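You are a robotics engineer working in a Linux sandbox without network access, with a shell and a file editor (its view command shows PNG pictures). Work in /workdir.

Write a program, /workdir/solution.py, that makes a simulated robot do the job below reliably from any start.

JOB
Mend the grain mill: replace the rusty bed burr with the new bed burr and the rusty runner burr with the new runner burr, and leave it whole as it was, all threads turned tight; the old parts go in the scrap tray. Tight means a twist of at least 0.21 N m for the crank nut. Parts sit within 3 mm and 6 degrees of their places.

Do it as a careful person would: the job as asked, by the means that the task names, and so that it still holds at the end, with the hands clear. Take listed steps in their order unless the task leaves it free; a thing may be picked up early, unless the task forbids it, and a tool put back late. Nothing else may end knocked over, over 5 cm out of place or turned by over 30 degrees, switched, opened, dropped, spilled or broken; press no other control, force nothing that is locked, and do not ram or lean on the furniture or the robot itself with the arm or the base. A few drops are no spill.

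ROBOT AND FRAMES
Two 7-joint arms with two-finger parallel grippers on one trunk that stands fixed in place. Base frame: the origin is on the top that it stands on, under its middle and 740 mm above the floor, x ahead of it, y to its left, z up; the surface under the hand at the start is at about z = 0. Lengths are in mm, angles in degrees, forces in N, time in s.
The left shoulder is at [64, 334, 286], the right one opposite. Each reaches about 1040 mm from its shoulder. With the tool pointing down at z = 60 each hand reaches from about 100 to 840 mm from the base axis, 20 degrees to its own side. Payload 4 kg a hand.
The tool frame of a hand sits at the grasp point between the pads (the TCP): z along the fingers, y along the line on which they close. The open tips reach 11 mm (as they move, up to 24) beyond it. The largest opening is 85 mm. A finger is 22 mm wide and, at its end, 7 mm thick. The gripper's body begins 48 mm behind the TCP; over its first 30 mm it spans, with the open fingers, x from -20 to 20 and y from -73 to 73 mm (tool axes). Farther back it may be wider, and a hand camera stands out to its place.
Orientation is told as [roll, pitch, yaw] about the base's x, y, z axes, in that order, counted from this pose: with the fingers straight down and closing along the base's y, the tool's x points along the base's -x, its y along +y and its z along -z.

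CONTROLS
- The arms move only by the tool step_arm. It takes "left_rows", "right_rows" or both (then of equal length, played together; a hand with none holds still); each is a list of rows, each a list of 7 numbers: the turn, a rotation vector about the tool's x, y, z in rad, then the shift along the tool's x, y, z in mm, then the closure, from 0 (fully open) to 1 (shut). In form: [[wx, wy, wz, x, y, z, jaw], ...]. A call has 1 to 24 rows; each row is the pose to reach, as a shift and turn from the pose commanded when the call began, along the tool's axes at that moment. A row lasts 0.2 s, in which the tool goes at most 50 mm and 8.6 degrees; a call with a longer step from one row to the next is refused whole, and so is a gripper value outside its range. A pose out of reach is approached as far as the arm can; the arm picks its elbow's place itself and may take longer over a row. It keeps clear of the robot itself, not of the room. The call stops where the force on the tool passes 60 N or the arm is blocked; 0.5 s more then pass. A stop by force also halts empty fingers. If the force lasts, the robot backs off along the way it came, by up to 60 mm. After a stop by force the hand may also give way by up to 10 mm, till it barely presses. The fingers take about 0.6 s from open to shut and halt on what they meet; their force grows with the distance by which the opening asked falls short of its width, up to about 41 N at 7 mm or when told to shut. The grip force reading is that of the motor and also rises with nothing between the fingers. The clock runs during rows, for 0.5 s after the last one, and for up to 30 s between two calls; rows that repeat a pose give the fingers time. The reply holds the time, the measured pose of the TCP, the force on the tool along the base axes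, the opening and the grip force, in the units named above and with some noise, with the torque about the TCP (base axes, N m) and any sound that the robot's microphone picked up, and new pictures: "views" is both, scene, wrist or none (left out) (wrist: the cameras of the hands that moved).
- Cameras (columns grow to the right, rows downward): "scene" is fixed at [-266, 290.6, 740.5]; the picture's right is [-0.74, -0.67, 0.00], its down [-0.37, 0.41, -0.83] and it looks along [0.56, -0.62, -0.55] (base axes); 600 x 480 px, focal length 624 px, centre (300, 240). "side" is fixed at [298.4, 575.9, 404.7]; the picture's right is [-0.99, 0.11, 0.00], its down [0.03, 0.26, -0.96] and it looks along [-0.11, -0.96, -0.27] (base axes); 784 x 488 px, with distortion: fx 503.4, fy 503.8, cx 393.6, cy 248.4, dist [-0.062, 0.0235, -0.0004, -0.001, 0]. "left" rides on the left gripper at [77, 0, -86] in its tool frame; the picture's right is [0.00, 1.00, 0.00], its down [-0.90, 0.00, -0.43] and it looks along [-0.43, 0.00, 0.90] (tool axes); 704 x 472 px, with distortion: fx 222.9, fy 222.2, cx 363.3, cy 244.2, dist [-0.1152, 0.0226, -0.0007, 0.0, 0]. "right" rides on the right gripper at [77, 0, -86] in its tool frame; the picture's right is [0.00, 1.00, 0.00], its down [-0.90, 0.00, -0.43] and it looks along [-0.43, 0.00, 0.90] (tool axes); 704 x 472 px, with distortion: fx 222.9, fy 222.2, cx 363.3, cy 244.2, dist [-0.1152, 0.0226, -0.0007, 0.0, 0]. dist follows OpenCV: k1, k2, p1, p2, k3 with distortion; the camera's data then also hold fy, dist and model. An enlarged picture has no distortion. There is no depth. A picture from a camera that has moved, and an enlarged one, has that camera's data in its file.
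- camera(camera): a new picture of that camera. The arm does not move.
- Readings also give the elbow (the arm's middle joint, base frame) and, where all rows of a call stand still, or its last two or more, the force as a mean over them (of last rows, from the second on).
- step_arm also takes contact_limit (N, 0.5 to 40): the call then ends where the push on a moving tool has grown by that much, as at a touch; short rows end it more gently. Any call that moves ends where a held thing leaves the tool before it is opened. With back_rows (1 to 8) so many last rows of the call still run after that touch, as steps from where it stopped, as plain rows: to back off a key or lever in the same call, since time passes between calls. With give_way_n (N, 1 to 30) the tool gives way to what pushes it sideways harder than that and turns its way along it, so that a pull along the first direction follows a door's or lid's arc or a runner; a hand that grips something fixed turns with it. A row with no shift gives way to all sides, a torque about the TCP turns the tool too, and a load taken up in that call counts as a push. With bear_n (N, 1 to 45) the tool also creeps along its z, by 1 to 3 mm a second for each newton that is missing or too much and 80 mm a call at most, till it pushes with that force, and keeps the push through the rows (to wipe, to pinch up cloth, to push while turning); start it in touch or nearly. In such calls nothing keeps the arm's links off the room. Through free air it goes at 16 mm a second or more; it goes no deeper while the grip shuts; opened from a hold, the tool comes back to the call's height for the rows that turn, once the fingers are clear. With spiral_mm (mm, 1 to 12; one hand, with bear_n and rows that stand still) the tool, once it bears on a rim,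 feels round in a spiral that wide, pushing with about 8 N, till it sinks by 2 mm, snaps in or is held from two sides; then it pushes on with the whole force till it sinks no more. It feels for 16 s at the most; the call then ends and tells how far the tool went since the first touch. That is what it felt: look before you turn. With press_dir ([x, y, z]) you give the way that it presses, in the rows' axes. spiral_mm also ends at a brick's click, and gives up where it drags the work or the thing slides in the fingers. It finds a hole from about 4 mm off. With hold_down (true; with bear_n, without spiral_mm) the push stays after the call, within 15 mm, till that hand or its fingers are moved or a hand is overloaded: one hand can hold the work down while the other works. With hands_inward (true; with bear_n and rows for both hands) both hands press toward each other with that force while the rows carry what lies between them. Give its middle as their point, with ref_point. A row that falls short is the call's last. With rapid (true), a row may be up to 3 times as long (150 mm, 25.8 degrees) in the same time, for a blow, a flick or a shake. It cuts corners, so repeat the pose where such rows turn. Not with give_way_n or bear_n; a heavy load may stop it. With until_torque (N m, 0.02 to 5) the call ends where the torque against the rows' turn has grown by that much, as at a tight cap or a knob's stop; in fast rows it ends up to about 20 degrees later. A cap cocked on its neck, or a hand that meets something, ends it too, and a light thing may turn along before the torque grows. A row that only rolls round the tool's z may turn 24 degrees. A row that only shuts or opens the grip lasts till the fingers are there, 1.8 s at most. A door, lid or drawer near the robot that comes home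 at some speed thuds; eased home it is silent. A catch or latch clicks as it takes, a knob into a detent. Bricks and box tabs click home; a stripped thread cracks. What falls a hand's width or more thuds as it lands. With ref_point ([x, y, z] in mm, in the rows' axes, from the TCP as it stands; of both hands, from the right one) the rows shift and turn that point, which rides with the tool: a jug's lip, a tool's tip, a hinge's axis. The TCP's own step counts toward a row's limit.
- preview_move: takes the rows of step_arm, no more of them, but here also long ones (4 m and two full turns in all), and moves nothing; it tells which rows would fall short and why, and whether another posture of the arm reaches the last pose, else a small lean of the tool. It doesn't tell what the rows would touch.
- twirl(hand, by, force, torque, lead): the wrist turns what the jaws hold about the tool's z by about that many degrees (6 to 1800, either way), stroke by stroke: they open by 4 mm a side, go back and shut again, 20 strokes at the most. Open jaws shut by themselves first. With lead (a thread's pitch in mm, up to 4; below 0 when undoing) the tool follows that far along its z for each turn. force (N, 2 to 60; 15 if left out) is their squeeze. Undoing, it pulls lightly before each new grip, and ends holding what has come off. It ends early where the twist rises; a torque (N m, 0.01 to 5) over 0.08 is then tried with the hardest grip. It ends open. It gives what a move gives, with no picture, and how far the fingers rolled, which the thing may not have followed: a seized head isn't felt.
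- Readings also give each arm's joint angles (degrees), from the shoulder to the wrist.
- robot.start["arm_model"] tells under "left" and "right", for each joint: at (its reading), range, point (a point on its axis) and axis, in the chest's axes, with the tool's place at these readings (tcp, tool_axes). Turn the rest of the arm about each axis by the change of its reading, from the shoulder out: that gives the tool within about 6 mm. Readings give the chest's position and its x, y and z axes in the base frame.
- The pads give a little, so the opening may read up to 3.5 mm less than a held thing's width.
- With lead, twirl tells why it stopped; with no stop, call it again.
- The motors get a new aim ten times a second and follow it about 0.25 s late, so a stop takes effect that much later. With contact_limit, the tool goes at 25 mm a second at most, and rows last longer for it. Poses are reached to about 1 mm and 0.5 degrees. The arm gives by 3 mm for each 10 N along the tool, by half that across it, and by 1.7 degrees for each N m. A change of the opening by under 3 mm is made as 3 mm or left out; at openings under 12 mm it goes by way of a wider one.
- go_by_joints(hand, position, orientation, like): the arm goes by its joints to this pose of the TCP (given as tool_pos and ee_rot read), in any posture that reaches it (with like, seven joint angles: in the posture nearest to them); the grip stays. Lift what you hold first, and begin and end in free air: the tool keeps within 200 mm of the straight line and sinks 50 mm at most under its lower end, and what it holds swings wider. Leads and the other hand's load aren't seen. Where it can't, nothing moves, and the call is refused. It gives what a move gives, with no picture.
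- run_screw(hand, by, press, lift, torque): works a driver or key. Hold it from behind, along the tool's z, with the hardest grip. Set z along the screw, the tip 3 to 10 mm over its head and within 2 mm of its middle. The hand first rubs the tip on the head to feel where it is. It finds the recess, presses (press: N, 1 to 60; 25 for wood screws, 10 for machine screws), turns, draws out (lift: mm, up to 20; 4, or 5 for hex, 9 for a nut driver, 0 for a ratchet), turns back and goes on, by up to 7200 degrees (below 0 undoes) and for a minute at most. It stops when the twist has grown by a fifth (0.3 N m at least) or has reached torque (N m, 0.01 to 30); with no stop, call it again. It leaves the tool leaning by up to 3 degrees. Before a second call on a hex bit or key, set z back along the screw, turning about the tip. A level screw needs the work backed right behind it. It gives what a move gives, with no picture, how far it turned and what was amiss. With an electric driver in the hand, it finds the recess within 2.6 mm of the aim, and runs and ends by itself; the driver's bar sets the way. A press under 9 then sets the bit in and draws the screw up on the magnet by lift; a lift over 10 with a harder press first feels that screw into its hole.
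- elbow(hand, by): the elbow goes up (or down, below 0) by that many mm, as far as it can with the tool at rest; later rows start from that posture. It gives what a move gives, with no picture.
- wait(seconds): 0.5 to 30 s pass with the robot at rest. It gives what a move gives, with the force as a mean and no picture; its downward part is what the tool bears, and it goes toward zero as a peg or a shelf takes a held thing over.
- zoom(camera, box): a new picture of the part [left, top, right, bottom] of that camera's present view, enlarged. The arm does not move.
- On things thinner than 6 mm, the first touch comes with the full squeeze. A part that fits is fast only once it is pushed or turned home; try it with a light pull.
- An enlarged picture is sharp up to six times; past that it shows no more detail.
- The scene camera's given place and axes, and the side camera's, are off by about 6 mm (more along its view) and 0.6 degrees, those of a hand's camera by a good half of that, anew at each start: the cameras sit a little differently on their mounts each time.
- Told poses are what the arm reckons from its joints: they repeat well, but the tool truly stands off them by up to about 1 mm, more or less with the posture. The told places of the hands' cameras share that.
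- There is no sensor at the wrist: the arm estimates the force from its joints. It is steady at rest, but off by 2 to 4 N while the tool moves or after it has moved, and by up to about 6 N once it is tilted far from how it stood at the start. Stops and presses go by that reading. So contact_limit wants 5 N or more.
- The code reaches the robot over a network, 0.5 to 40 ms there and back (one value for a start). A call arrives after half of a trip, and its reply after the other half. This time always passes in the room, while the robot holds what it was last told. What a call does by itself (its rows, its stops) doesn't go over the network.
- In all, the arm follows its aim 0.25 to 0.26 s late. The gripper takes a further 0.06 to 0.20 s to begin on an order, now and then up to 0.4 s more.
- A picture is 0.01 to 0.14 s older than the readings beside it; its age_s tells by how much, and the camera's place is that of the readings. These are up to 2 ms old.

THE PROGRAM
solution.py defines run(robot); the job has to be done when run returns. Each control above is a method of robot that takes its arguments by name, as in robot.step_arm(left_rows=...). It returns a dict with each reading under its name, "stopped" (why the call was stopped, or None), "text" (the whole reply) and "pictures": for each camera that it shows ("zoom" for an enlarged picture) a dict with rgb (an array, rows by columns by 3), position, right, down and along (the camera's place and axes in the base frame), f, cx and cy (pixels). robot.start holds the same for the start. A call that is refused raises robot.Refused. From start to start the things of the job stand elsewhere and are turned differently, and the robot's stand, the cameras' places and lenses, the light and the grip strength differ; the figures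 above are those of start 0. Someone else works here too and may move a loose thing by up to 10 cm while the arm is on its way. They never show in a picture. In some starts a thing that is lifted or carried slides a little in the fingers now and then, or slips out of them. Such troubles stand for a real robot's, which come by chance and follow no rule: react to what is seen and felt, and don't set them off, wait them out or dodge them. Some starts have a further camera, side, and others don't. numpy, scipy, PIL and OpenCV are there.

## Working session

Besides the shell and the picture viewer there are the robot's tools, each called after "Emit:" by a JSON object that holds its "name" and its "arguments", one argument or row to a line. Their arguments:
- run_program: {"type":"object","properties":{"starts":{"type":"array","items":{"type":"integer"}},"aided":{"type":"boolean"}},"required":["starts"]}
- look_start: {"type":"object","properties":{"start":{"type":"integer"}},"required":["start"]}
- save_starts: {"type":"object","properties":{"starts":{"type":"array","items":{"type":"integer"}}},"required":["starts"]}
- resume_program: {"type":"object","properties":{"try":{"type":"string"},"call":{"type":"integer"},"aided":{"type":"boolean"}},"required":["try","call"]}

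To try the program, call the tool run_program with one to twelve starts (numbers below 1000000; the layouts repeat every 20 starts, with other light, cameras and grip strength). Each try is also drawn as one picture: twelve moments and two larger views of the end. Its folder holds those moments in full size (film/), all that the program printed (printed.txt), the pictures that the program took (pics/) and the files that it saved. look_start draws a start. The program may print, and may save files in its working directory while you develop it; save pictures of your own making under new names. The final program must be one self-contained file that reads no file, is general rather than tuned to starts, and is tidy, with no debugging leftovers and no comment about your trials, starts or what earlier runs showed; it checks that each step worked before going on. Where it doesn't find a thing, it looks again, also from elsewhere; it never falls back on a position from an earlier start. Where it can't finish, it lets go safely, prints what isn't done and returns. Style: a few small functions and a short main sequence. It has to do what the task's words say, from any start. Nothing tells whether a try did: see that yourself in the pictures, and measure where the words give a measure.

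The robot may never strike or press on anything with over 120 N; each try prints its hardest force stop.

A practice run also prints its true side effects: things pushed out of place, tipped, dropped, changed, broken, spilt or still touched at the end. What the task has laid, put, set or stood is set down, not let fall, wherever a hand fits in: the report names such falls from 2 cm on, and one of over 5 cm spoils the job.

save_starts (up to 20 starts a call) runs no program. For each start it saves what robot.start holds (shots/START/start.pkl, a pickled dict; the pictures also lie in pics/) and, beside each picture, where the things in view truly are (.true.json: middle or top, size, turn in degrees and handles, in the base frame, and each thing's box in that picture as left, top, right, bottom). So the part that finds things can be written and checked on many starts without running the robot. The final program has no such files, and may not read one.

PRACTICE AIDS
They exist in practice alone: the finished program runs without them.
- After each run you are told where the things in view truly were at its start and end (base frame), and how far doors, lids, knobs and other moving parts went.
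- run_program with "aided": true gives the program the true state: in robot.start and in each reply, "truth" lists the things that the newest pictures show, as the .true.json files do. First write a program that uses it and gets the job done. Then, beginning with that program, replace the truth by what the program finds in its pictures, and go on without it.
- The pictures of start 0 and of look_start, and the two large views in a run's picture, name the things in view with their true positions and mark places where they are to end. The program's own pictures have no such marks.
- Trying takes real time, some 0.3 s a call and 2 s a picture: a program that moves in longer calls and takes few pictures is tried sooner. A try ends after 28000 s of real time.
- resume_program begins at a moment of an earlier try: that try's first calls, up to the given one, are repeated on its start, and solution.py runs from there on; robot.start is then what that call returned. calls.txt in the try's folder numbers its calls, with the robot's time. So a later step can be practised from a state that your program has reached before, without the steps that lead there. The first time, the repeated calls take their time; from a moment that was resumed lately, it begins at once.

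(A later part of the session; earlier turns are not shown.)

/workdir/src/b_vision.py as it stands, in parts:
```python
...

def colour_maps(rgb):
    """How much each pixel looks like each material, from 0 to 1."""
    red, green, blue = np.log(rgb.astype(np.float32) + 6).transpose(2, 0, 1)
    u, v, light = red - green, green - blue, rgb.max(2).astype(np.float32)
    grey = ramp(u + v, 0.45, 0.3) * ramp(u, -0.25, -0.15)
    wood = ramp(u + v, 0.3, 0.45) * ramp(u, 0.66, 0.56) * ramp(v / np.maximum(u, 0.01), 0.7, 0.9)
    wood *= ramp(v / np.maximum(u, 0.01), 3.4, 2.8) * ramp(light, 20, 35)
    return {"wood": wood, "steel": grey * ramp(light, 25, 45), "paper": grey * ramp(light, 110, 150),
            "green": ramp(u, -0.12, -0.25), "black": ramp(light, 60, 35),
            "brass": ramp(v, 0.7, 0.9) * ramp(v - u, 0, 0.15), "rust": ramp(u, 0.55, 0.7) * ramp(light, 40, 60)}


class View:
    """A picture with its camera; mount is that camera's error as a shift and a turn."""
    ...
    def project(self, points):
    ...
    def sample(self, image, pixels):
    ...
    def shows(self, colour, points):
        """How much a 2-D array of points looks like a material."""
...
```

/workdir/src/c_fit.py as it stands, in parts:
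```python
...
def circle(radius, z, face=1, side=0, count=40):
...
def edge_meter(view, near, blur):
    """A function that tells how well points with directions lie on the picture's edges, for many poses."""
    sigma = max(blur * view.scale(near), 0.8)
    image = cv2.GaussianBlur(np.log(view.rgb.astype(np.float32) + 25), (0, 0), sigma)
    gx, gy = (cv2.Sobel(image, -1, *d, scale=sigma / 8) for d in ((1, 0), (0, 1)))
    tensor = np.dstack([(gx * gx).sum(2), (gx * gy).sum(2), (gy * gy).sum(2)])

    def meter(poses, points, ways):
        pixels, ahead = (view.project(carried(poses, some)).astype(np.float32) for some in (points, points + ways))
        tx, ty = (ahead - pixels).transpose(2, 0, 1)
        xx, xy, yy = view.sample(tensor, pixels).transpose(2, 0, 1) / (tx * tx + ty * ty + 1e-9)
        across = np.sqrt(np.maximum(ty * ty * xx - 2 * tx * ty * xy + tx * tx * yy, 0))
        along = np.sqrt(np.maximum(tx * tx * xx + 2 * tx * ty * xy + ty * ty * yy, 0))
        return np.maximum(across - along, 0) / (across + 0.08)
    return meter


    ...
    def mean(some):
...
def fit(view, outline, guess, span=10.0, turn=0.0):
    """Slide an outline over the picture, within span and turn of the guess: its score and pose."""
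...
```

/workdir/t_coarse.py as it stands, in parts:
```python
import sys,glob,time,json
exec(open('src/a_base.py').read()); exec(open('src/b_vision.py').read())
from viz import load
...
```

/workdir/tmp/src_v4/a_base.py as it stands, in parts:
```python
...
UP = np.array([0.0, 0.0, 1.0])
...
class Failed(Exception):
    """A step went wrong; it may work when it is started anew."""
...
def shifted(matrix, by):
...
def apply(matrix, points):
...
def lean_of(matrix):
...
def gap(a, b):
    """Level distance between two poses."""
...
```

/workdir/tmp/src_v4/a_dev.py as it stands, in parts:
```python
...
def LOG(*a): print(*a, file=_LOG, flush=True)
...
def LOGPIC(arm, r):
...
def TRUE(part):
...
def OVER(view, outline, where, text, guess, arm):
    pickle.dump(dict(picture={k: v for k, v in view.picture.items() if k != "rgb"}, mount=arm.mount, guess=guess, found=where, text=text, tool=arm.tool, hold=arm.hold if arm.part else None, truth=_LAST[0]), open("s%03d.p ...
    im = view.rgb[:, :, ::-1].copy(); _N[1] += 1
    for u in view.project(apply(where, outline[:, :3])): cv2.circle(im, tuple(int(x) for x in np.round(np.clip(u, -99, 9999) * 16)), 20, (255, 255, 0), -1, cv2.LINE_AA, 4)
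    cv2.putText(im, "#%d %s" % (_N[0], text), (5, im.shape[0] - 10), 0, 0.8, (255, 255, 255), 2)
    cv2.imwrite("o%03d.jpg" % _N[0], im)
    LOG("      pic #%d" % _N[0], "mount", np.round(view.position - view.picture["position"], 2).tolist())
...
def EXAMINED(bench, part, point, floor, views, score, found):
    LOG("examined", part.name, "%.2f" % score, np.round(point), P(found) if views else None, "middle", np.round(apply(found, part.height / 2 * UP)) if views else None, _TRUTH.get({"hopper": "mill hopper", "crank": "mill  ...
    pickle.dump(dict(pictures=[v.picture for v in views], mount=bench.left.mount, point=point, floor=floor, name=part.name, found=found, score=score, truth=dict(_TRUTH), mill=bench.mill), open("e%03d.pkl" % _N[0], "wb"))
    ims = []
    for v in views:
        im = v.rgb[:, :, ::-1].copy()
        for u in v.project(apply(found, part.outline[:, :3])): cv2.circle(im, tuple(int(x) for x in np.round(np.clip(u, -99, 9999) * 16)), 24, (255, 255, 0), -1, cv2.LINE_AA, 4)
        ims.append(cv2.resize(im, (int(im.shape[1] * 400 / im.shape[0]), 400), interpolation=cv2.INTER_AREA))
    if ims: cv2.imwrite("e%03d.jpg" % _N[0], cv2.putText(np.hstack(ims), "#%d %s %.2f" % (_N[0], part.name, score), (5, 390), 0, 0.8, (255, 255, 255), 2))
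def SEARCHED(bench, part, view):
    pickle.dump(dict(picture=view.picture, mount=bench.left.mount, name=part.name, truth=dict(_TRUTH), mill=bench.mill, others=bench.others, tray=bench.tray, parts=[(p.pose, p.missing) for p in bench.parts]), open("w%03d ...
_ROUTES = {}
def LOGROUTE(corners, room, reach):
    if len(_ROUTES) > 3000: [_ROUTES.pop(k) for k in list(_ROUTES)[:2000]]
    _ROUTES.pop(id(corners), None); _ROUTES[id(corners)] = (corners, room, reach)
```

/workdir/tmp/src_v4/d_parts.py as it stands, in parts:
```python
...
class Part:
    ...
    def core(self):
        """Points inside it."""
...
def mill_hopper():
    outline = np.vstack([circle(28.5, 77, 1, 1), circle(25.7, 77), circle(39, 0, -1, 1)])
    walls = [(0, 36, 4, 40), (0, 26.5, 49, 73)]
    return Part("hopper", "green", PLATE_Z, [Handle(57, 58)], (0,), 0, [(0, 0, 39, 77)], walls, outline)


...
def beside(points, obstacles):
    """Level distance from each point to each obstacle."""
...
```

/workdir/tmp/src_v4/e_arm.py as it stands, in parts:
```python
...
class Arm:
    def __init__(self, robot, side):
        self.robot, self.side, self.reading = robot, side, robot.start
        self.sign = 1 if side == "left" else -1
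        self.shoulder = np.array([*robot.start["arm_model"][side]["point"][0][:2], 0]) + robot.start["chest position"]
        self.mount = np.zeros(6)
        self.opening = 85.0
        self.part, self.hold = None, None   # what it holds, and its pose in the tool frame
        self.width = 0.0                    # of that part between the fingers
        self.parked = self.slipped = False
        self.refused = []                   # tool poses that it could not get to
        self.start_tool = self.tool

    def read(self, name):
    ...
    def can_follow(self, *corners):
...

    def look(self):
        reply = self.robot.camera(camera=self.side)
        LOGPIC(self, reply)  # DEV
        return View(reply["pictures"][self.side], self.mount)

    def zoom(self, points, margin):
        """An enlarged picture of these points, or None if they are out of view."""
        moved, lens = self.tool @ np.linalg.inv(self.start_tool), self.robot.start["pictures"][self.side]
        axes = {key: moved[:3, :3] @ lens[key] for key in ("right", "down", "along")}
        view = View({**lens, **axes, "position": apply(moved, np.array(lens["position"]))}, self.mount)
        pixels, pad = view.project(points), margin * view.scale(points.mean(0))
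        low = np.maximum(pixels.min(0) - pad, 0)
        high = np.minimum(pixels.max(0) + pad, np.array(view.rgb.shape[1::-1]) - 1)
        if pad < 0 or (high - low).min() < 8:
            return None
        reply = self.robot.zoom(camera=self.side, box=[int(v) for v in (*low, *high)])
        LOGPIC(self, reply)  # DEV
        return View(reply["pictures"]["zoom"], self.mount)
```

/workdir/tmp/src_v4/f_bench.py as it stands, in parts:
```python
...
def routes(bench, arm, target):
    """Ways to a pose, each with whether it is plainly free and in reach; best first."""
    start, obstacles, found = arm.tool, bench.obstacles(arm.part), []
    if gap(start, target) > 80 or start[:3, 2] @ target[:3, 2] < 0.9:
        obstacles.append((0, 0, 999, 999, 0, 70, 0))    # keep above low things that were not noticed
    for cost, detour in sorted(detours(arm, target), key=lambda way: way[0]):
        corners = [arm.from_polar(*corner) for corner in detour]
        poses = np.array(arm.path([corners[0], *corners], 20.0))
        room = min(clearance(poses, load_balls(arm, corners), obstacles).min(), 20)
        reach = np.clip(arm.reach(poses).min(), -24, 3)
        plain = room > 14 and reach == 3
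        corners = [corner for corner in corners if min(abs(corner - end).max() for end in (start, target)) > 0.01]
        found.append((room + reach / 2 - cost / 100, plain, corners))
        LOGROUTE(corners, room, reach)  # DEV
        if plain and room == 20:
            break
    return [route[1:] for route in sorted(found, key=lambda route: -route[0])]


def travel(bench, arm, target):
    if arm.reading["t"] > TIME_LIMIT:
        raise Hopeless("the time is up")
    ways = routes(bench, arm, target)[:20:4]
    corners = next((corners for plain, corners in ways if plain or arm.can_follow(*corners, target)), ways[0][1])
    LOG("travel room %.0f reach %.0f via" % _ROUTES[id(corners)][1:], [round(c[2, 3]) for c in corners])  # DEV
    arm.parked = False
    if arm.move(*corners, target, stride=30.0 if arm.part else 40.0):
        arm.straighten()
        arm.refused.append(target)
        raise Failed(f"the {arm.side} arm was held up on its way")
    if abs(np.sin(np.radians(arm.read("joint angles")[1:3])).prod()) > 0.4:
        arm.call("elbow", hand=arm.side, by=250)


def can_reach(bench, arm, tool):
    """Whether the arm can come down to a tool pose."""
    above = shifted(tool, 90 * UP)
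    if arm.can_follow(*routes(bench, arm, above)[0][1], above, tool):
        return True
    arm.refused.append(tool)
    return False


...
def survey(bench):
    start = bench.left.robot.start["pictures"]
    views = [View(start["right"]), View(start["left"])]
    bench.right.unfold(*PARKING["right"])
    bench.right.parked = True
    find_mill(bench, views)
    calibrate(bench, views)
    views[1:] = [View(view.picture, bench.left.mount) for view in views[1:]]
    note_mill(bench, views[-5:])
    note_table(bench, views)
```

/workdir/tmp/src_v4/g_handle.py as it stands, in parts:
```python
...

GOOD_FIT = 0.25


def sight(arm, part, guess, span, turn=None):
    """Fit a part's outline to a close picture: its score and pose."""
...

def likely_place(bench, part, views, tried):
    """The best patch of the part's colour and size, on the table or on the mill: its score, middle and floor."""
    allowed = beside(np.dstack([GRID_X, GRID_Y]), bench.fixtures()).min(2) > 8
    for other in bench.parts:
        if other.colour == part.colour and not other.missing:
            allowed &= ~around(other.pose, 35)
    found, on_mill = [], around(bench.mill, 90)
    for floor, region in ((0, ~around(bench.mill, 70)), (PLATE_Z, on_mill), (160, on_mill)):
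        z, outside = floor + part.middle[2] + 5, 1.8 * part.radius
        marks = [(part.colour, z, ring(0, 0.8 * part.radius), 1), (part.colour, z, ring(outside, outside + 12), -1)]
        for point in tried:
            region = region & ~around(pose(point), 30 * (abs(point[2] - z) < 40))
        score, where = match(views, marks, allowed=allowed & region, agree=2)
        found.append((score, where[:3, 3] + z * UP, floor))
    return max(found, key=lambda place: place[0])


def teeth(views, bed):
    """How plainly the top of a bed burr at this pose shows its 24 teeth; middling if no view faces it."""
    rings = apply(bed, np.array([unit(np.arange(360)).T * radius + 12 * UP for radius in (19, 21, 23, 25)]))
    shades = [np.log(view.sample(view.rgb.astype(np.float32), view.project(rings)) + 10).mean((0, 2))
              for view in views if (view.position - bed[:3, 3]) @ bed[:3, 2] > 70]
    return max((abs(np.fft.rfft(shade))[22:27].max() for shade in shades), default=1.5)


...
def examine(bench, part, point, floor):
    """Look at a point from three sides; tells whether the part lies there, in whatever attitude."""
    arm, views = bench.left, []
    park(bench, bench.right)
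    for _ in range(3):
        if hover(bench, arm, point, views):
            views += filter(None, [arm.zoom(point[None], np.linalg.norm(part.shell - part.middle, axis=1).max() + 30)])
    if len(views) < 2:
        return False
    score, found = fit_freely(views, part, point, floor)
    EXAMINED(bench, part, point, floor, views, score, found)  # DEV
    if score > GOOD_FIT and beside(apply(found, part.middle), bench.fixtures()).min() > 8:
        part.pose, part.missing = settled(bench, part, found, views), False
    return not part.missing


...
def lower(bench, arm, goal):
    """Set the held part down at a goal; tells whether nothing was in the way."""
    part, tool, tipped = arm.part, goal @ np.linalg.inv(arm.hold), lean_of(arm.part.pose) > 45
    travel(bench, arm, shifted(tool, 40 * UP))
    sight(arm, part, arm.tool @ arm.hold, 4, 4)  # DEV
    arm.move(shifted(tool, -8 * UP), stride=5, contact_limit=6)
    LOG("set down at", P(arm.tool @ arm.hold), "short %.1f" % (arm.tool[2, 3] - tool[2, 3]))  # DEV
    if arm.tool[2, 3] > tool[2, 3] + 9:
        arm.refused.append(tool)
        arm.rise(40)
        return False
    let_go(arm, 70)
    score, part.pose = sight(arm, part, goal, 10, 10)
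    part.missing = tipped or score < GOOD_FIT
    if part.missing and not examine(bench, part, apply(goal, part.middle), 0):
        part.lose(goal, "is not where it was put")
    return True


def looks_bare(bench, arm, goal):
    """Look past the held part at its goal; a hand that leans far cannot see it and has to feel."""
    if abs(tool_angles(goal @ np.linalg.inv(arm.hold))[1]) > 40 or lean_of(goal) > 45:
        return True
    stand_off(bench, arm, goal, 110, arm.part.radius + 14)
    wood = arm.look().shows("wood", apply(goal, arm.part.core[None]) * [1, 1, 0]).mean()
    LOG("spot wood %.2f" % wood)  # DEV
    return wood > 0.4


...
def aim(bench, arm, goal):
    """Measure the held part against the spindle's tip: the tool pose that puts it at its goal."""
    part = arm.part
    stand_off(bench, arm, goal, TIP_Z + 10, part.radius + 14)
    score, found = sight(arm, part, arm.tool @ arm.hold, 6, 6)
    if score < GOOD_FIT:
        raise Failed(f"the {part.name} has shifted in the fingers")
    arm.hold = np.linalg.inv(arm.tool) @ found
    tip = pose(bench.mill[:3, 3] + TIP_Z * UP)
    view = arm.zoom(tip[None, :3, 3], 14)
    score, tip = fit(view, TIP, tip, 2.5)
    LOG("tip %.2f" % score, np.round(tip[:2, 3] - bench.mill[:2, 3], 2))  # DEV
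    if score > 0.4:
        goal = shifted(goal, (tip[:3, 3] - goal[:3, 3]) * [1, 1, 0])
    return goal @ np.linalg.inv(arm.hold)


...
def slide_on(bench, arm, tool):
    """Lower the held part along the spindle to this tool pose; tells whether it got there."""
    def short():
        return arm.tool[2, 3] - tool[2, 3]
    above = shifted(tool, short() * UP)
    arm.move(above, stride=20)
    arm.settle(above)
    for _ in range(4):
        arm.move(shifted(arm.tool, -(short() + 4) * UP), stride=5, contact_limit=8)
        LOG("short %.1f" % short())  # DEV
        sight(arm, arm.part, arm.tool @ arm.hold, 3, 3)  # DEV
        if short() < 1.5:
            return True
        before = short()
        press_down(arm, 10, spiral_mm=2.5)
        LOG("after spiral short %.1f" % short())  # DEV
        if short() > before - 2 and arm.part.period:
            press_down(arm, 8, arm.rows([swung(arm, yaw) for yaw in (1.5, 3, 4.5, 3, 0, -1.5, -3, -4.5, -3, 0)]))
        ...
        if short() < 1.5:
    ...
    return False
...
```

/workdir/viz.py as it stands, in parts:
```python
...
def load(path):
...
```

```bash
cd /workdir && cat t_mock.py | head -150
```

```text
import sys,os,pickle,glob,time
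sys.path.insert(0,'/workdir')
from stats import truth
from viz import load
TR={s:truth(s) for s in range(20)}; ST={s:pickle.load(open(f'shots/{s}/start.pkl','rb')) for s in range(20)}
src=open('solution.py').read(); os.makedirs('tmp/mock',exist_ok=True); os.chdir('tmp/mock')
exec(src)
LOGCALL=lambda *a:None; OVER=lambda *a:None; EXTRA=lambda *a:None; SAVE=lambda *a:None; STAGE=lambda b,a,p:LOG('=====',a.__name__,p.name)
class Mock:
    class Refused(Exception): pass
    def __init__(s,k):
        s.start=dict(ST[k]); s.state={x:tool_pose(s.start[x+'_tool_pos'],180) for x in('left','right')}; s.t=0; s.w={'left':85,'right':85}; s.bench=None; s.calls=0; s.minroom=99; s.maxz=0
    def reply(s,stopped=None):
        r=dict(t=s.t,stopped=stopped,text='')
        for x,T in s.state.items():
            h,t,ro=tool_angles(T); r.update({x+'_tool_pos':T[:3,3].copy(),x+'_ee_rot':[ro,t,h-180],x+'_grip_width':s.w[x],x+'_joint angles':[0]*7,x+'_finger_force':30,x+'_contact_force':[0,0,0],x+'_wrist_torque':[0,0,.5 if s.w[x]<30 else 0]})
        return r
    def go_by_joints(s,hand,position,orientation,like): s.state[hand]=tool_pose(position,orientation[2]+180); s.t+=4; return s.reply()
    def twirl(s,**k): return s.reply('torque asked')
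    def preview_move(s,**k):
        rows=np.array(list(k.values())[0]); R=Rotation.from_rotvec(np.vstack([[0,0,0],rows[:,:3]]))
        if np.degrees((R[:-1].inv()*R[1:]).magnitude()).sum()>720 or np.linalg.norm(np.diff(np.vstack([[0,0,0],rows[:,3:6]]),axis=0),axis=1).sum()>4000: print('preview too long')
        return dict(text='every row is in reach')
    def step_arm(s,**k):
        x='left' if 'left_rows' in k else 'right'; rows=k[x+'_rows']; assert 1<=len(rows)<=24; B=s.state[x]; prev=B; s.calls+=1; arm=getattr(s.bench,x)
        for r in rows:
            D=np.eye(4); D[:3,:3]=Rotation.from_rotvec(r[:3]).as_matrix(); D[:3,3]=r[3:6]; T=B@D; d=np.linalg.inv(prev)@T
            rv=np.degrees(Rotation.from_matrix(d[:3,:3]).as_rotvec()); L=np.linalg.norm(d[:3,3])
            assert L<=50 and (np.linalg.norm(rv)<=8.6 or (np.hypot(*rv[:2])<.1 and abs(rv[2])<=24.001)),(rv,L)
            s.t+=max(.2,L/25 if 'contact_limit' in k else 0,abs(rv[2])/70); prev=T; w=85*(1-r[6])
            if w<s.w[x]-1 or w>s.w[x]: 
                s.w[x]=w
                for p in s.bench.parts:
                    for h in p.handles:
                        if abs(h.width-10-w)<.1: s.w[x]=h.width-1
            if arm.part and 'contact_limit' in k:
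                W=T@arm.hold; floor=arm.part.seat_z+(7.5 if arm.part is s.bench.nut else 0) if s.bench.on_spindle(W) else 0
                if W[2,3]<floor: s.state[x]=shifted(T,(floor-W[2,3])*UP); s.t+=.5; return s.reply('force')
            if arm.reach(T[None])[0]<-2 and s.t>10: LOG('REACH',arm.reach(T[None]),np.round(arm.polar(T))); s.minroom=min(s.minroom,arm.reach(T[None])[0])
        s.state[x]=prev; s.t+=.5; return s.reply()
class V:
    def shows(s,*a): return np.ones(3)
Arm.look=lambda s:V(); Arm.zoom=lambda *a:None
sight=lambda arm,part,guess,span,turn=None:(1,guess)
fit=lambda v,o,g,*a:(1,g)
match=lambda *a,**k:(0,np.eye(4))
def survey(b):
    r=b.left.robot; r.bench=b; T=TR[K]; M=np.array(T['mill hopper']['centre'])*[1,1,0]
    b.right.unfold(*PARKING['right']); b.right.parked=True; b.left.unfold(*LOOKOUTS[0])
    b.mill=pose(M); b.tray=pose(M+[40,-290,0],90); L=T.get('mill leaflet',dict(centre=[500,-100,0],yaw=-90))
    b.others=placed(pose(np.array(L['centre'])*[1,1,0],L['yaw']+90)@pose([-97,0,0]),LEAFLET_SOLIDS)+[(*(M[:2]+[130,280]),0,0,25,60,0),(*(M[:2]+[130,460]),0,0,60,110,0)]
    for p in b.parts:
        p.yaw=-90; p.pose=b.seat(p)
        if p.name in T and 'new' in p.name: p.pose=pose(np.array(T[p.name]['centre'])*[1,1,0],T[p.name]['yaw'])
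    b.bare=(GRID_X<650)&(GRID_X>-60)&(abs(GRID_Y)<600)
for K in [int(a) for a in sys.argv[1:]] or range(20):
    _LOG=open(f'log{K}.txt','w'); t=time.time(); r=Mock(K); print(K,end=' '); run(r); _LOG.close()
    L=open(f'log{K}.txt').read().split('\n'); pl=[(l.split(),n.split()) for l,n in zip(L,L[1:]) if l.startswith('plan')]
    print('    calls',r.calls,'reach',round(r.minroom),'%.0fs'%(time.time()-t),' '.join('%s%s:%s'%(w[1][0]+w[2][0],'R' if 'right' in w else '',n[1][:2] if n[0]=='try' else '-') for w,n in pl), 'travel',min(float(l.split()[2]) for l in L if l.startswith('travel')))
```

```bash
cd /workdir; ps aux | grep t_feat2 | head; cat tmp/f0.txt tmp/f1.txt
```

```text
agent     6326  0.0  0.0   4320  2676 ?        S    11:08   0:00 grep t_feat2
T 101/e058 new runner   l112 z 31 L 0.33 | 0.11/l110 0.08/l0 0.17/l112 true l112 err 1.4 20s
T 101/e212 new runner   l110 z 31 R 0.31 | 0.18/l110 0.07/l0 0.20/l111 true l112 err 1.9 26s
F 101/e284 new runner   l  0 z -0 R 0.17 | 0.08/l0 0.05/l111 0.08/l7 true l112 err 25.8 26s
F 101/e350 new runner   l  0 z  0 R 0.19 | 0.10/l0 0.05/l109 0.09/l12 true l112 err 29.2 20s
F 101/e067 new runner   l  0 z  0 R 0.17 | 0.08/l0 0.05/l111 0.08/l2 true l112 err 28.7 18s
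T 101/e258 new runner   l112 z 31 L 0.33 | 0.09/l111 0.08/l0 0.19/l112 true l112 err 0.9 26s
F 101/e294 new runner   l 91 z 29 R 0.14 | 0.06/l91 0.04/l111 0.06/l95 true l112 err 562.7 27s
T 101/e439 new runner   l112 z 30 L 0.32 | 0.09/l111 0.07/l0 0.18/l112 true l112 err 1.6 21s
```

```bash
cd /workdir && python3 - <<'EOF'
def sub(p,*pairs):
    s=open(p).read()
    for a,b in pairs:
        assert s.count(a)==1,(p,a,s.count(a))
        s=s.replace(a,b)
    open(p,'w').write(s)
sub('src/e_arm.py',
('''        self.start_tool = self.tool
''','''        self.start_tool, self.lens = self.tool, robot.start["pictures"][side]
        self.tint = tint_of(self.lens)
'''),
('''    def look(self):
        reply = self.robot.camera(camera=self.side)
        LOGPIC(self, reply)  # DEV
        return View(reply["pictures"][self.side], self.mount)
''','''    def view(self, picture):
        return View({**picture, "rgb": (picture["rgb"] / self.tint).astype(np.float32)}, self.mount)

    def look(self):
        reply = self.robot.camera(camera=self.side)
        LOGPIC(self, reply)  # DEV
        return self.view(reply["pictures"][self.side])
'''),
('''        moved, lens = self.tool @ np.linalg.inv(self.start_tool), self.robot.start["pictures"][self.side]
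''','''        moved, lens = self.tool @ np.linalg.inv(self.start_tool), self.lens
'''),
('''        return View(reply["pictures"]["zoom"], self.mount)''','''        return self.view(reply["pictures"]["zoom"])'''))
sub('src/b_vision.py',
('''def colour_maps(rgb):
    """How much each pixel looks like each material, from 0 to 1."""
    red, green, blue = np.log(rgb.astype(np.float32) + 6).transpose(2, 0, 1)
    u, v, light = red - green, green - blue, rgb.max(2).astype(np.float32)
''','''def tint_of(picture):
    """The colour cast of a hand's camera, from the hand's warm grey body at the foot of its picture."""
    middle = int(picture["cx"])
    body = picture["rgb"][-70:, middle - 60:middle + 60].mean((0, 1)) / [1.045, 1, 0.955]
    return np.clip(body / body.mean(), 0.8, 1.25)


def colour_maps(rgb):
    """How much each pixel looks like each material, from 0 to 1."""
    red, green, blue = np.log(rgb + 6).transpose(2, 0, 1)
    u, v, light = red - green, green - blue, rgb.max(2)
'''))
sub('src/c_fit.py',('np.log(view.rgb.astype(np.float32) + 25)','np.log(view.rgb + 25)'))
sub('src/d_parts.py',('circle(28.5, 77, 1, 1), circle(25.7, 77), circle(39','circle(28.5, 77.7, 1, 1), circle(25.7, 77.7), circle(39'))
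sub('src/f_bench.py',
('''    start = bench.left.robot.start["pictures"]
    views = [View(start["right"]), View(start["left"])]
''','''    views = [arm.view(arm.lens) for arm in (bench.right, bench.left)]
'''),
('''    """Ways to a pose, each with whether it is plainly free and in reach; best first."""''',
 '''    """Ways to a pose, each with its room and its margin of reach; best first."""'''),
('''        plain = room > 14 and reach == 3
''',''),
('''found.append((room + reach / 2 - cost / 100, plain, corners))
        LOGROUTE(corners, room, reach)  # DEV
        if plain and room == 20:''','''found.append((room + reach / 2 - cost / 100, corners, room, reach))
        if room == 20 and reach == 3:'''),
('''    corners = next((corners for plain, corners in ways if plain or arm.can_follow(*corners, target)), ways[0][1])
    LOG("travel room %.0f reach %.0f via" % _ROUTES[id(corners)][1:], [round(c[2, 3]) for c in corners])  # DEV
''','''    corners = next((corners for corners, room, reach in ways
                    if room > 14 and reach == 3 or room > 0 and arm.can_follow(*corners, target)), ways[0][0])
    LOG("travel room %.0f reach %.0f via" % next(w[1:] for w in ways if w[0] is corners), [round(c[2, 3]) for c in corners])  # DEV
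'''),
('''    if arm.can_follow(*routes(bench, arm, above)[0][1], above, tool):
''','''    corners, room, _ = routes(bench, arm, above)[0]
    if room > 0 and arm.can_follow(*corners, above, tool):
'''))
sub('src/a_dev.py',
('''_ROUTES = {}
def LOGROUTE(corners, room, reach):
    if len(_ROUTES) > 3000: [_ROUTES.pop(k) for k in list(_ROUTES)[:2000]]
    _ROUTES.pop(id(corners), None); _ROUTES[id(corners)] = (corners, room, reach)
''','''def U8(p): return {**p, "rgb": np.clip(p["rgb"] + .5, 0, 255).astype(np.uint8)}
'''),
('''    im = view.rgb[:, :, ::-1].copy(); _N''','''    im = U8(view.picture)["rgb"][:, :, ::-1].copy(); _N'''),
('''        im = v.rgb[:, :, ::-1].copy()''','''        im = U8(v.picture)["rgb"][:, :, ::-1].copy()'''),
('pictures=[v.picture for v in views]','pictures=[U8(v.picture) for v in views]'),
('picture=view.picture, mount=bench.left.mount, name','picture=U8(view.picture), mount=bench.left.mount, name'))
sub('src/g_handle.py',
('np.log(view.sample(view.rgb.astype(np.float32), view.project(rings)) + 10)','np.log(view.sample(view.rgb, view.project(rings)) + 10)'),
('''def likely_place(bench''','''def check_hold(arm):
    """See how the held part sits, as it may have slid down between the fingers; tells whether it shows."""
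    part, guess = arm.part, arm.tool @ arm.hold
    view = arm.zoom(apply(guess, part.outline[:, :3]), 12)
    fits = [fit(view, part.outline, shifted(guess, -drop * UP), 6) for drop in np.arange(0, 10, 1.5)]
    worth = [score - 0.02 * (guess - found)[2, 3] - min(gap(guess, found) / 10, 0.4) ** 2 for score, found in fits]
    score, found = fit(view, part.outline, fits[np.argmax(worth)][1], 1.5, min(part.period / 2, 6))
    LOG("hold", part.name, "%.2f" % score, np.round((found - guess)[:3, 3], 1), np.round(worth, 2), TRUE(part))  # DEV
    OVER(view, part.outline, found, part.name + " %.2f" % score, guess, arm)  # DEV
    if score > GOOD_FIT:
        arm.hold = np.linalg.inv(arm.tool) @ found
    return score > GOOD_FIT


def likely_place(bench'''),
('''        found.append((score, where[:3, 3] + z * UP, floor))
    return max(found, key=lambda place: place[0])''','''        found.append((score, where[:3, 3] + z * UP, floor))
    return max(found, key=lambda place: place[0])'''),
('''    if score > GOOD_FIT and beside(apply(found''','''    if score > SURE_FIT and beside(apply(found'''),
('''GOOD_FIT = 0.25
''','''GOOD_FIT = 0.25     # of an outline where the part is expected
SURE_FIT = 0.29     # of a part that may lie anyhow, or not be there at all
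'''),
('''    part, tool, tipped = arm.part, goal @ np.linalg.inv(arm.hold), lean_of(arm.part.pose) > 45
    travel(bench, arm, shifted(tool, 40 * UP))
    sight(arm, part, arm.tool @ arm.hold, 4, 4)  # DEV
''','''    part, tipped = arm.part, lean_of(arm.part.pose) > 45
    travel(bench, arm, shifted(goal @ np.linalg.inv(arm.hold), 40 * UP))
    if not tipped:
        check_hold(arm)
    tool = goal @ np.linalg.inv(arm.hold)
'''),
('''    wood = arm.look().shows("wood", apply(goal, arm.part.core[None]) * [1, 1, 0]).mean()
    LOG("spot wood %.2f" % wood)  # DEV
    return wood > 0.4
''','''    view, spot = arm.look(), apply(goal, arm.part.core[None]) * [1, 1, 0]
    LOG("spot wood %.2f black %.2f" % (view.shows("wood", spot).mean(), view.shows("black", spot).mean()))  # DEV
    return (view.shows("wood", spot) + view.shows("black", spot)).mean() > 0.4     # the hand and the crank are black
'''),
('''    score, found = sight(arm, part, arm.tool @ arm.hold, 6, 6)
    if score < GOOD_FIT:
        raise Failed(f"the {part.name} has shifted in the fingers")
    arm.hold = np.linalg.inv(arm.tool) @ found
''','''    if not check_hold(arm):
        raise Failed(f"the {part.name} has shifted in the fingers")
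'''),
('''        sight(arm, arm.part, arm.tool @ arm.hold, 3, 3)  # DEV
        if short() < 1.5:
            return True
        before''','''        if short() < 1.5:
            return True
        before'''),
('''        if short() < 1.5:
            return True
        if short() > before - 2:
            return False
''','''        if short() < 1.5 or short() > before - 2:
            return short() < 4.5    # whatever could catch it lies higher than that
'''))
EOF
grep -n "def search" -A24 src/g_handle.py | head -5; cat > t_tmp.py <<'EOF'
from tl import *
for d in sorted(glob.glob('runs/01[24]_start*'))+sorted(glob.glob('shots/*')):
    o=[]
    for side in('left','right'):
        f=glob.glob(d+'/pics/000_%s.png'%side)
        if not f: continue
        p=load(f[0]); t=tint_of(p); rgb=(p['rgb']/t).astype(np.float32); r,g,b=np.log(rgb+6).transpose(2,0,1); u,v=r-g,g-b
        m=(u+v>.45)&(u>.02)&(v>.35)&(v>u)&(rgb.max(2)>90)&(v<1.1); lt=np.log(t)
        o.append('%s tint %5.2f %5.2f wood %.2f %.2f'%(side[0],lt[0]-lt[1],lt[1]-lt[2],np.median(u[m]),np.median(v[m])))
    print(d[-3:],*o)
EOF
python3 t_tmp.py
```

```text
87:def search(bench, part):
88-    """Look for a part where it was last believed to be, then round the mill, then all over the table."""
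89-    arm, last, views, tried = bench.left, part.pose[:3, 3] * [1, 1, 0], [], []
90-    seat = (apply(bench.seat(part), part.middle) + 8 * UP, part.seat_z)
91-    park(bench, bench.right)
102 l tint  0.13  0.13 wood 0.25 0.44 r tint  0.06  0.06 wood 0.27 0.49
103 l tint -0.01  0.01 wood 0.34 0.53 r tint  0.05  0.05 wood 0.28 0.47
104 l tint  0.08  0.08 wood 0.31 0.49 r tint  0.04  0.06 wood 0.29 0.49
105 l tint  0.08  0.05 wood 0.27 0.50 r tint  0.06  0.01 wood 0.23 0.49
106 l tint  0.11  0.10 wood 0.31 0.49 r tint  0.11  0.08 wood 0.27 0.48
107 l tint  0.02  0.07 wood 0.31 0.49 r tint -0.02  0.01 wood 0.29 0.49
108 l tint  0.03  0.05 wood 0.35 0.51 r tint  0.03  0.06 wood 0.31 0.46
109 l tint  0.07  0.08 wood 0.31 0.50 r tint  0.04  0.04 wood 0.27 0.50
111 l tint  0.04  0.04 wood 0.33 0.52 r tint  0.10  0.12 wood 0.27 0.44
112 l tint  0.05  0.03 wood 0.30 0.49 r tint -0.00 -0.00 wood 0.30 0.49
113 l tint  0.19  0.17 wood 0.23 0.42 r tint  0.10  0.07 wood 0.25 0.49
117 l tint  0.04  0.07 wood 0.31 0.49 r tint  0.08  0.10 wood 0.22 0.43
202 l tint  0.13  0.06 wood 0.27 0.46 r tint  0.10  0.03 wood 0.27 0.49
203 l tint  0.03  0.05 wood 0.33 0.51 r tint  0.06  0.09 wood 0.29 0.46
204 l tint -0.03 -0.03 wood 0.35 0.52 r tint -0.01 -0.01 wood 0.32 0.50
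205 l tint  0.02 -0.02 wood 0.33 0.51 r tint  0.14  0.08 wood 0.19 0.41
206 l tint -0.01 -0.03 wood 0.32 0.50 r tint -0.09 -0.09 wood 0.29 0.51
208 l tint  0.05  0.03 wood 0.32 0.51 r tint  0.09  0.05 wood 0.26 0.48
209 l tint -0.13 -0.01 wood 0.36 0.50 r tint  0.12  0.14 wood 0.27 0.47
212 l tint  0.06  0.08 wood 0.27 0.50 r tint  0.07  0.09 wood 0.22 0.47
214 l tint  0.02  0.02 wood 0.33 0.52 r tint  0.07  0.08 wood 0.28 0.47
217 l tint  0.10  0.09 wood 0.28 0.49 r tint  0.04  0.03 wood 0.26 0.49
218 l tint  0.03  0.01 wood 0.29 0.50 r tint -0.01  0.01 wood 0.27 0.48
220 l tint  0.09  0.11 wood 0.27 0.47 r tint  0.09  0.09 wood 0.22 0.47
s/0 l tint  0.05  0.04 wood 0.27 0.46 r tint  0.07  0.05 wood 0.25 0.48
s/1 l tint  0.08  0.08 wood 0.30 0.49 r tint  0.15  0.12 wood 0.23 0.46
/10 l tint  0.10  0.09 wood 0.29 0.50 r tint  0.14  0.09 wood 0.23 0.48
/11 l tint  0.08  0.06 wood 0.26 0.50 r tint  0.17  0.17 wood 0.21 0.41
/12 l tint  0.06  0.07 wood 0.27 0.49 r tint  0.10  0.07 wood 0.22 0.48
/13 l tint  0.04  0.01 wood 0.32 0.51 r tint  0.06  0.01 wood 0.28 0.51
/14 l tint  0.09  0.07 wood 0.29 0.49 r tint  0.04  0.02 wood 0.30 0.49
/15 l tint  0.10  0.10 wood 0.28 0.46 r tint  0.15  0.10 wood 0.23 0.48
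/16 l tint  0.00  0.00 wood 0.34 0.52 r tint  0.00  0.02 wood 0.32 0.49
/17 l tint  0.10  0.12 wood 0.31 0.50 r tint  0.12  0.07 wood 0.28 0.50
/18 l tint  0.07  0.08 wood 0.29 0.48 r tint  0.05  0.05 wood 0.27 0.50
/19 l tint  0.13  0.09 wood 0.24 0.48 r tint  0.05  0.04 wood 0.22 0.46
s/2 l tint  0.07  0.08 wood 0.29 0.48 r tint  0.08  0.07 wood 0.24 0.48
s/3 l tint -0.01 -0.04 wood 0.32 0.54 r tint  0.06  0.09 wood 0.28 0.46
s/4 l tint  0.06  0.10 wood 0.32 0.49 r tint  0.09  0.09 wood 0.29 0.48
s/5 l tint  0.12  0.10 wood 0.30 0.50 r tint  0.02  0.04 wood 0.27 0.49
s/6 l tint  0.09  0.09 wood 0.29 0.48 r tint  0.11  0.10 wood 0.26 0.49
s/7 l tint  0.10  0.09 wood 0.29 0.49 r tint  0.06  0.05 wood 0.26 0.48
s/8 l tint  0.04  0.07 wood 0.35 0.51 r tint  0.13  0.14 wood 0.26 0.44
s/9 l tint  0.07  0.07 wood 0.29 0.49 r tint  0.10  0.08 wood 0.24 0.48
```

```bash
cd /workdir; wc -l src/*.py; ls tmp/f0.txt tmp/f1.txt; ps aux | grep t_feat | head
```

```text
   88 src/a_base.py
   48 src/a_dev.py
   94 src/b_vision.py
  181 src/c_fit.py
  182 src/d_parts.py
  153 src/e_arm.py
  261 src/f_bench.py
  428 src/g_handle.py
  222 src/h_job.py
 1657 total
tmp/f0.txt
tmp/f1.txt
agent     6368  0.0  0.0   4320  2672 ?        S    11:10   0:00 grep t_feat
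```

```bash
cd /workdir; cat src/a_base.py src/b_vision.py
```

```text
"""Mend the grain mill: swap both rusty burrs for the new ones and put it together again.

Lengths are in mm and angles in degrees, in the base frame. A pose is a 4 x 4 matrix. A part's
frame lies at the middle of its underside. A hand's heading is the way that its camera stands
out, and its tilt is how far the fingers point that way.
"""
from dataclasses import dataclass, field
from functools import cached_property, partial
from itertools import product

import cv2
import numpy as np
from scipy.optimize import least_squares
from scipy.spatial import ConvexHull
from scipy.spatial.transform import Rotation

UP = np.array([0.0, 0.0, 1.0])
TIP_Z = 189.0      # top of the spindle
PLATE_Z = 81.0     # top of the mill's box
CELL = 2.5         # of the table maps
GRID_X, GRID_Y = np.meshgrid(np.arange(-100, 760, CELL), np.arange(-680, 680, CELL))


class Failed(Exception):
    """A step went wrong; it may work when it is started anew."""


class Hopeless(Exception):
    """The job cannot be finished."""


# ---------------------------------------------------------------- geometry

def wrap(angle, period=360):
    return (angle + period / 2) % period - period / 2


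def unit(heading):
    return np.array([np.cos(np.radians(heading)), np.sin(np.radians(heading)), 0.0 * heading])


def bearing(vector):
    return np.degrees(np.arctan2(vector[1], vector[0]))


def pose(position, yaw=0.0, pitch=0.0, roll=0.0):
    matrix = np.eye(4)
    matrix[:3, :3] = Rotation.from_euler("xyz", [roll, pitch, yaw], degrees=True).as_matrix()
    matrix[:3, 3] = position
    return matrix


def tool_pose(position, heading, tilt=0.0, roll=0.0):
    return pose(position, heading + 180, tilt, roll) @ np.diag([-1.0, 1.0, -1.0, 1.0])


def tool_angles(tool):
    """Heading, tilt and roll of a tool pose."""
    roll, tilt, yaw = Rotation.from_matrix(tool[:3, :3] * [-1, 1, -1]).as_euler("xyz", degrees=True)
    return yaw + 180, tilt, roll


def shifted(matrix, by):
    return pose(by) @ matrix


def apply(matrix, points):
    return points @ matrix[:3, :3].T + matrix[:3, 3]


def yaw_of(matrix):
    return bearing(matrix[:3, 0])


def lean_of(matrix):
    return np.degrees(np.arccos(np.clip(matrix[2, 2], -1, 1)))


def likeness(tools, tool):
    """1 for the same pose, and little once it is 50 mm or 25 degrees away."""
    cosine = (np.einsum("...ij,ij->...", tools[..., :3, :3], tool[:3, :3]) - 1) / 2
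    return np.exp(-((tools - tool)[..., :3, 3] ** 2).sum(-1) / 35 ** 2 - 20 * (1 - cosine))


def gap(a, b):
    """Level distance between two poses."""
    return np.linalg.norm(a[:2, 3] - b[:2, 3])

# ---------------------------------------------------------------- pictures

def ramp(value, low, high):
    return np.clip((value - low) / (high - low), 0, 1)


def tint_of(picture):
    """The colour cast of a hand's camera, from the hand's warm grey body at the foot of its picture."""
    middle = int(picture["cx"])
    body = picture["rgb"][-70:, middle - 60:middle + 60].mean((0, 1)) / [1.045, 1, 0.955]
    return np.clip(body / body.mean(), 0.8, 1.25)


def colour_maps(rgb):
    """How much each pixel looks like each material, from 0 to 1."""
    red, green, blue = np.log(rgb + 6).transpose(2, 0, 1)
    u, v, light = red - green, green - blue, rgb.max(2)
    grey = ramp(u + v, 0.45, 0.3) * ramp(u, -0.25, -0.15)
    wood = ramp(u + v, 0.3, 0.45) * ramp(u, 0.66, 0.56) * ramp(v / np.maximum(u, 0.01), 0.7, 0.9)
    wood *= ramp(v / np.maximum(u, 0.01), 3.4, 2.8) * ramp(light, 20, 35)
    return {"wood": wood, "steel": grey * ramp(light, 25, 45), "paper": grey * ramp(light, 110, 150),
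            "green": ramp(u, -0.12, -0.25), "black": ramp(light, 60, 35),
            "brass": ramp(v, 0.7, 0.9) * ramp(v - u, 0, 0.15), "rust": ramp(u, 0.55, 0.7) * ramp(light, 40, 60)}


class View:
    """A picture with its camera; mount is that camera's error as a shift and a turn."""

    def __init__(self, picture, mount=np.zeros(6)):
        self.picture, self.rgb, self.colours = picture, picture["rgb"], None
        axes = np.array([picture[key] for key in ("right", "down", "along")], float).T
        self.position = picture["position"] + axes @ mount[:3]
        self.axes = axes @ Rotation.from_rotvec(np.radians(mount[3:])).as_matrix()

    def project(self, points):
        local = (points - self.position) @ self.axes
        flat = local[..., :2] / np.maximum(local[..., 2:], 1e-3)
        if self.picture.get("dist") is not None:
            k1, k2 = self.picture["dist"][:2]
            r2 = np.minimum((flat ** 2).sum(-1, keepdims=True), 9)
            flat = flat * (1 + k1 * r2 + k2 * r2 ** 2)
        focal = [self.picture["f"], self.picture.get("fy", self.picture["f"])]
        return flat * focal + [self.picture["cx"], self.picture["cy"]]

    def scale(self, point):
        """Pixels to the mm at a point."""
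        return self.picture["f"] / ((point - self.position) @ self.axes[:, 2])

    def sample(self, image, pixels):
        return cv2.remap(image, np.clip(pixels, -9, 9999).astype(np.float32), None, cv2.INTER_LINEAR)

    def shows(self, colour, points):
        """How much a 2-D array of points looks like a material."""
        self.colours = self.colours or colour_maps(self.rgb)
        return self.sample(self.colours[colour], self.project(points))

    def plane(self, colour, z):
        return self.shows(colour, np.dstack([GRID_X, GRID_Y, np.full_like(GRID_X, z)]))


def ring(inner, outer):
    return lambda x, y: (np.hypot(x, y) >= inner) & (np.hypot(x, y) <= outer)


def strip(x0, x1, y0, y1):
    return lambda x, y: (x >= x0) & (x <= x1) & (abs(y) >= y0) & (abs(y) <= y1)


def match(views, marks, yaws=(0,), allowed=True, agree=1):
    """Best place on the table for marks (material, height, shape, weight): its score and pose.

    The score of a place is the mean over the `agree` views that show it best.
    """
    every = np.s_[::2, ::2] if len(yaws) * len(views) > 40 else np.s_[:, :]
    planes = [[view.plane(colour, z)[every].copy() for colour, z, _, _ in marks] for view in views]
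    x, y = (grid[every] for grid in np.meshgrid(*[np.arange(-104, 105) * CELL] * 2))
    allowed, best = np.broadcast_to(allowed, GRID_X.shape)[every], (-np.inf, None)
    for yaw in yaws:
        c, s, _ = unit(yaw)
        masks = [shape(c * x + s * y, c * y - s * x) for _, _, shape, _ in marks]
        used = np.maximum(abs(x), abs(y)) <= np.maximum(abs(x), abs(y))[np.any(masks, 0)].max()
        kernels = [mask[used].reshape(used.any(0).sum(), -1) * mark[3] / mask.sum() for mask, mark in zip(masks, marks)]
        scores = [sum(cv2.filter2D(plane, -1, kernel, borderType=cv2.BORDER_CONSTANT)
                      for plane, kernel in zip(maps, kernels)) for maps in planes]
        score = np.where(allowed, np.sort(scores, 0)[-agree:].mean(0), -1)
        at = np.unravel_index(score.argmax(), score.shape)
        if score[at] > best[0]:
            best = (float(score[at]), pose([GRID_X[every][at], GRID_Y[every][at], 0], yaw))
    return best


def around(place, radius):
    return np.hypot(GRID_X - place[0, 3], GRID_Y - place[1, 3]) < radius
```

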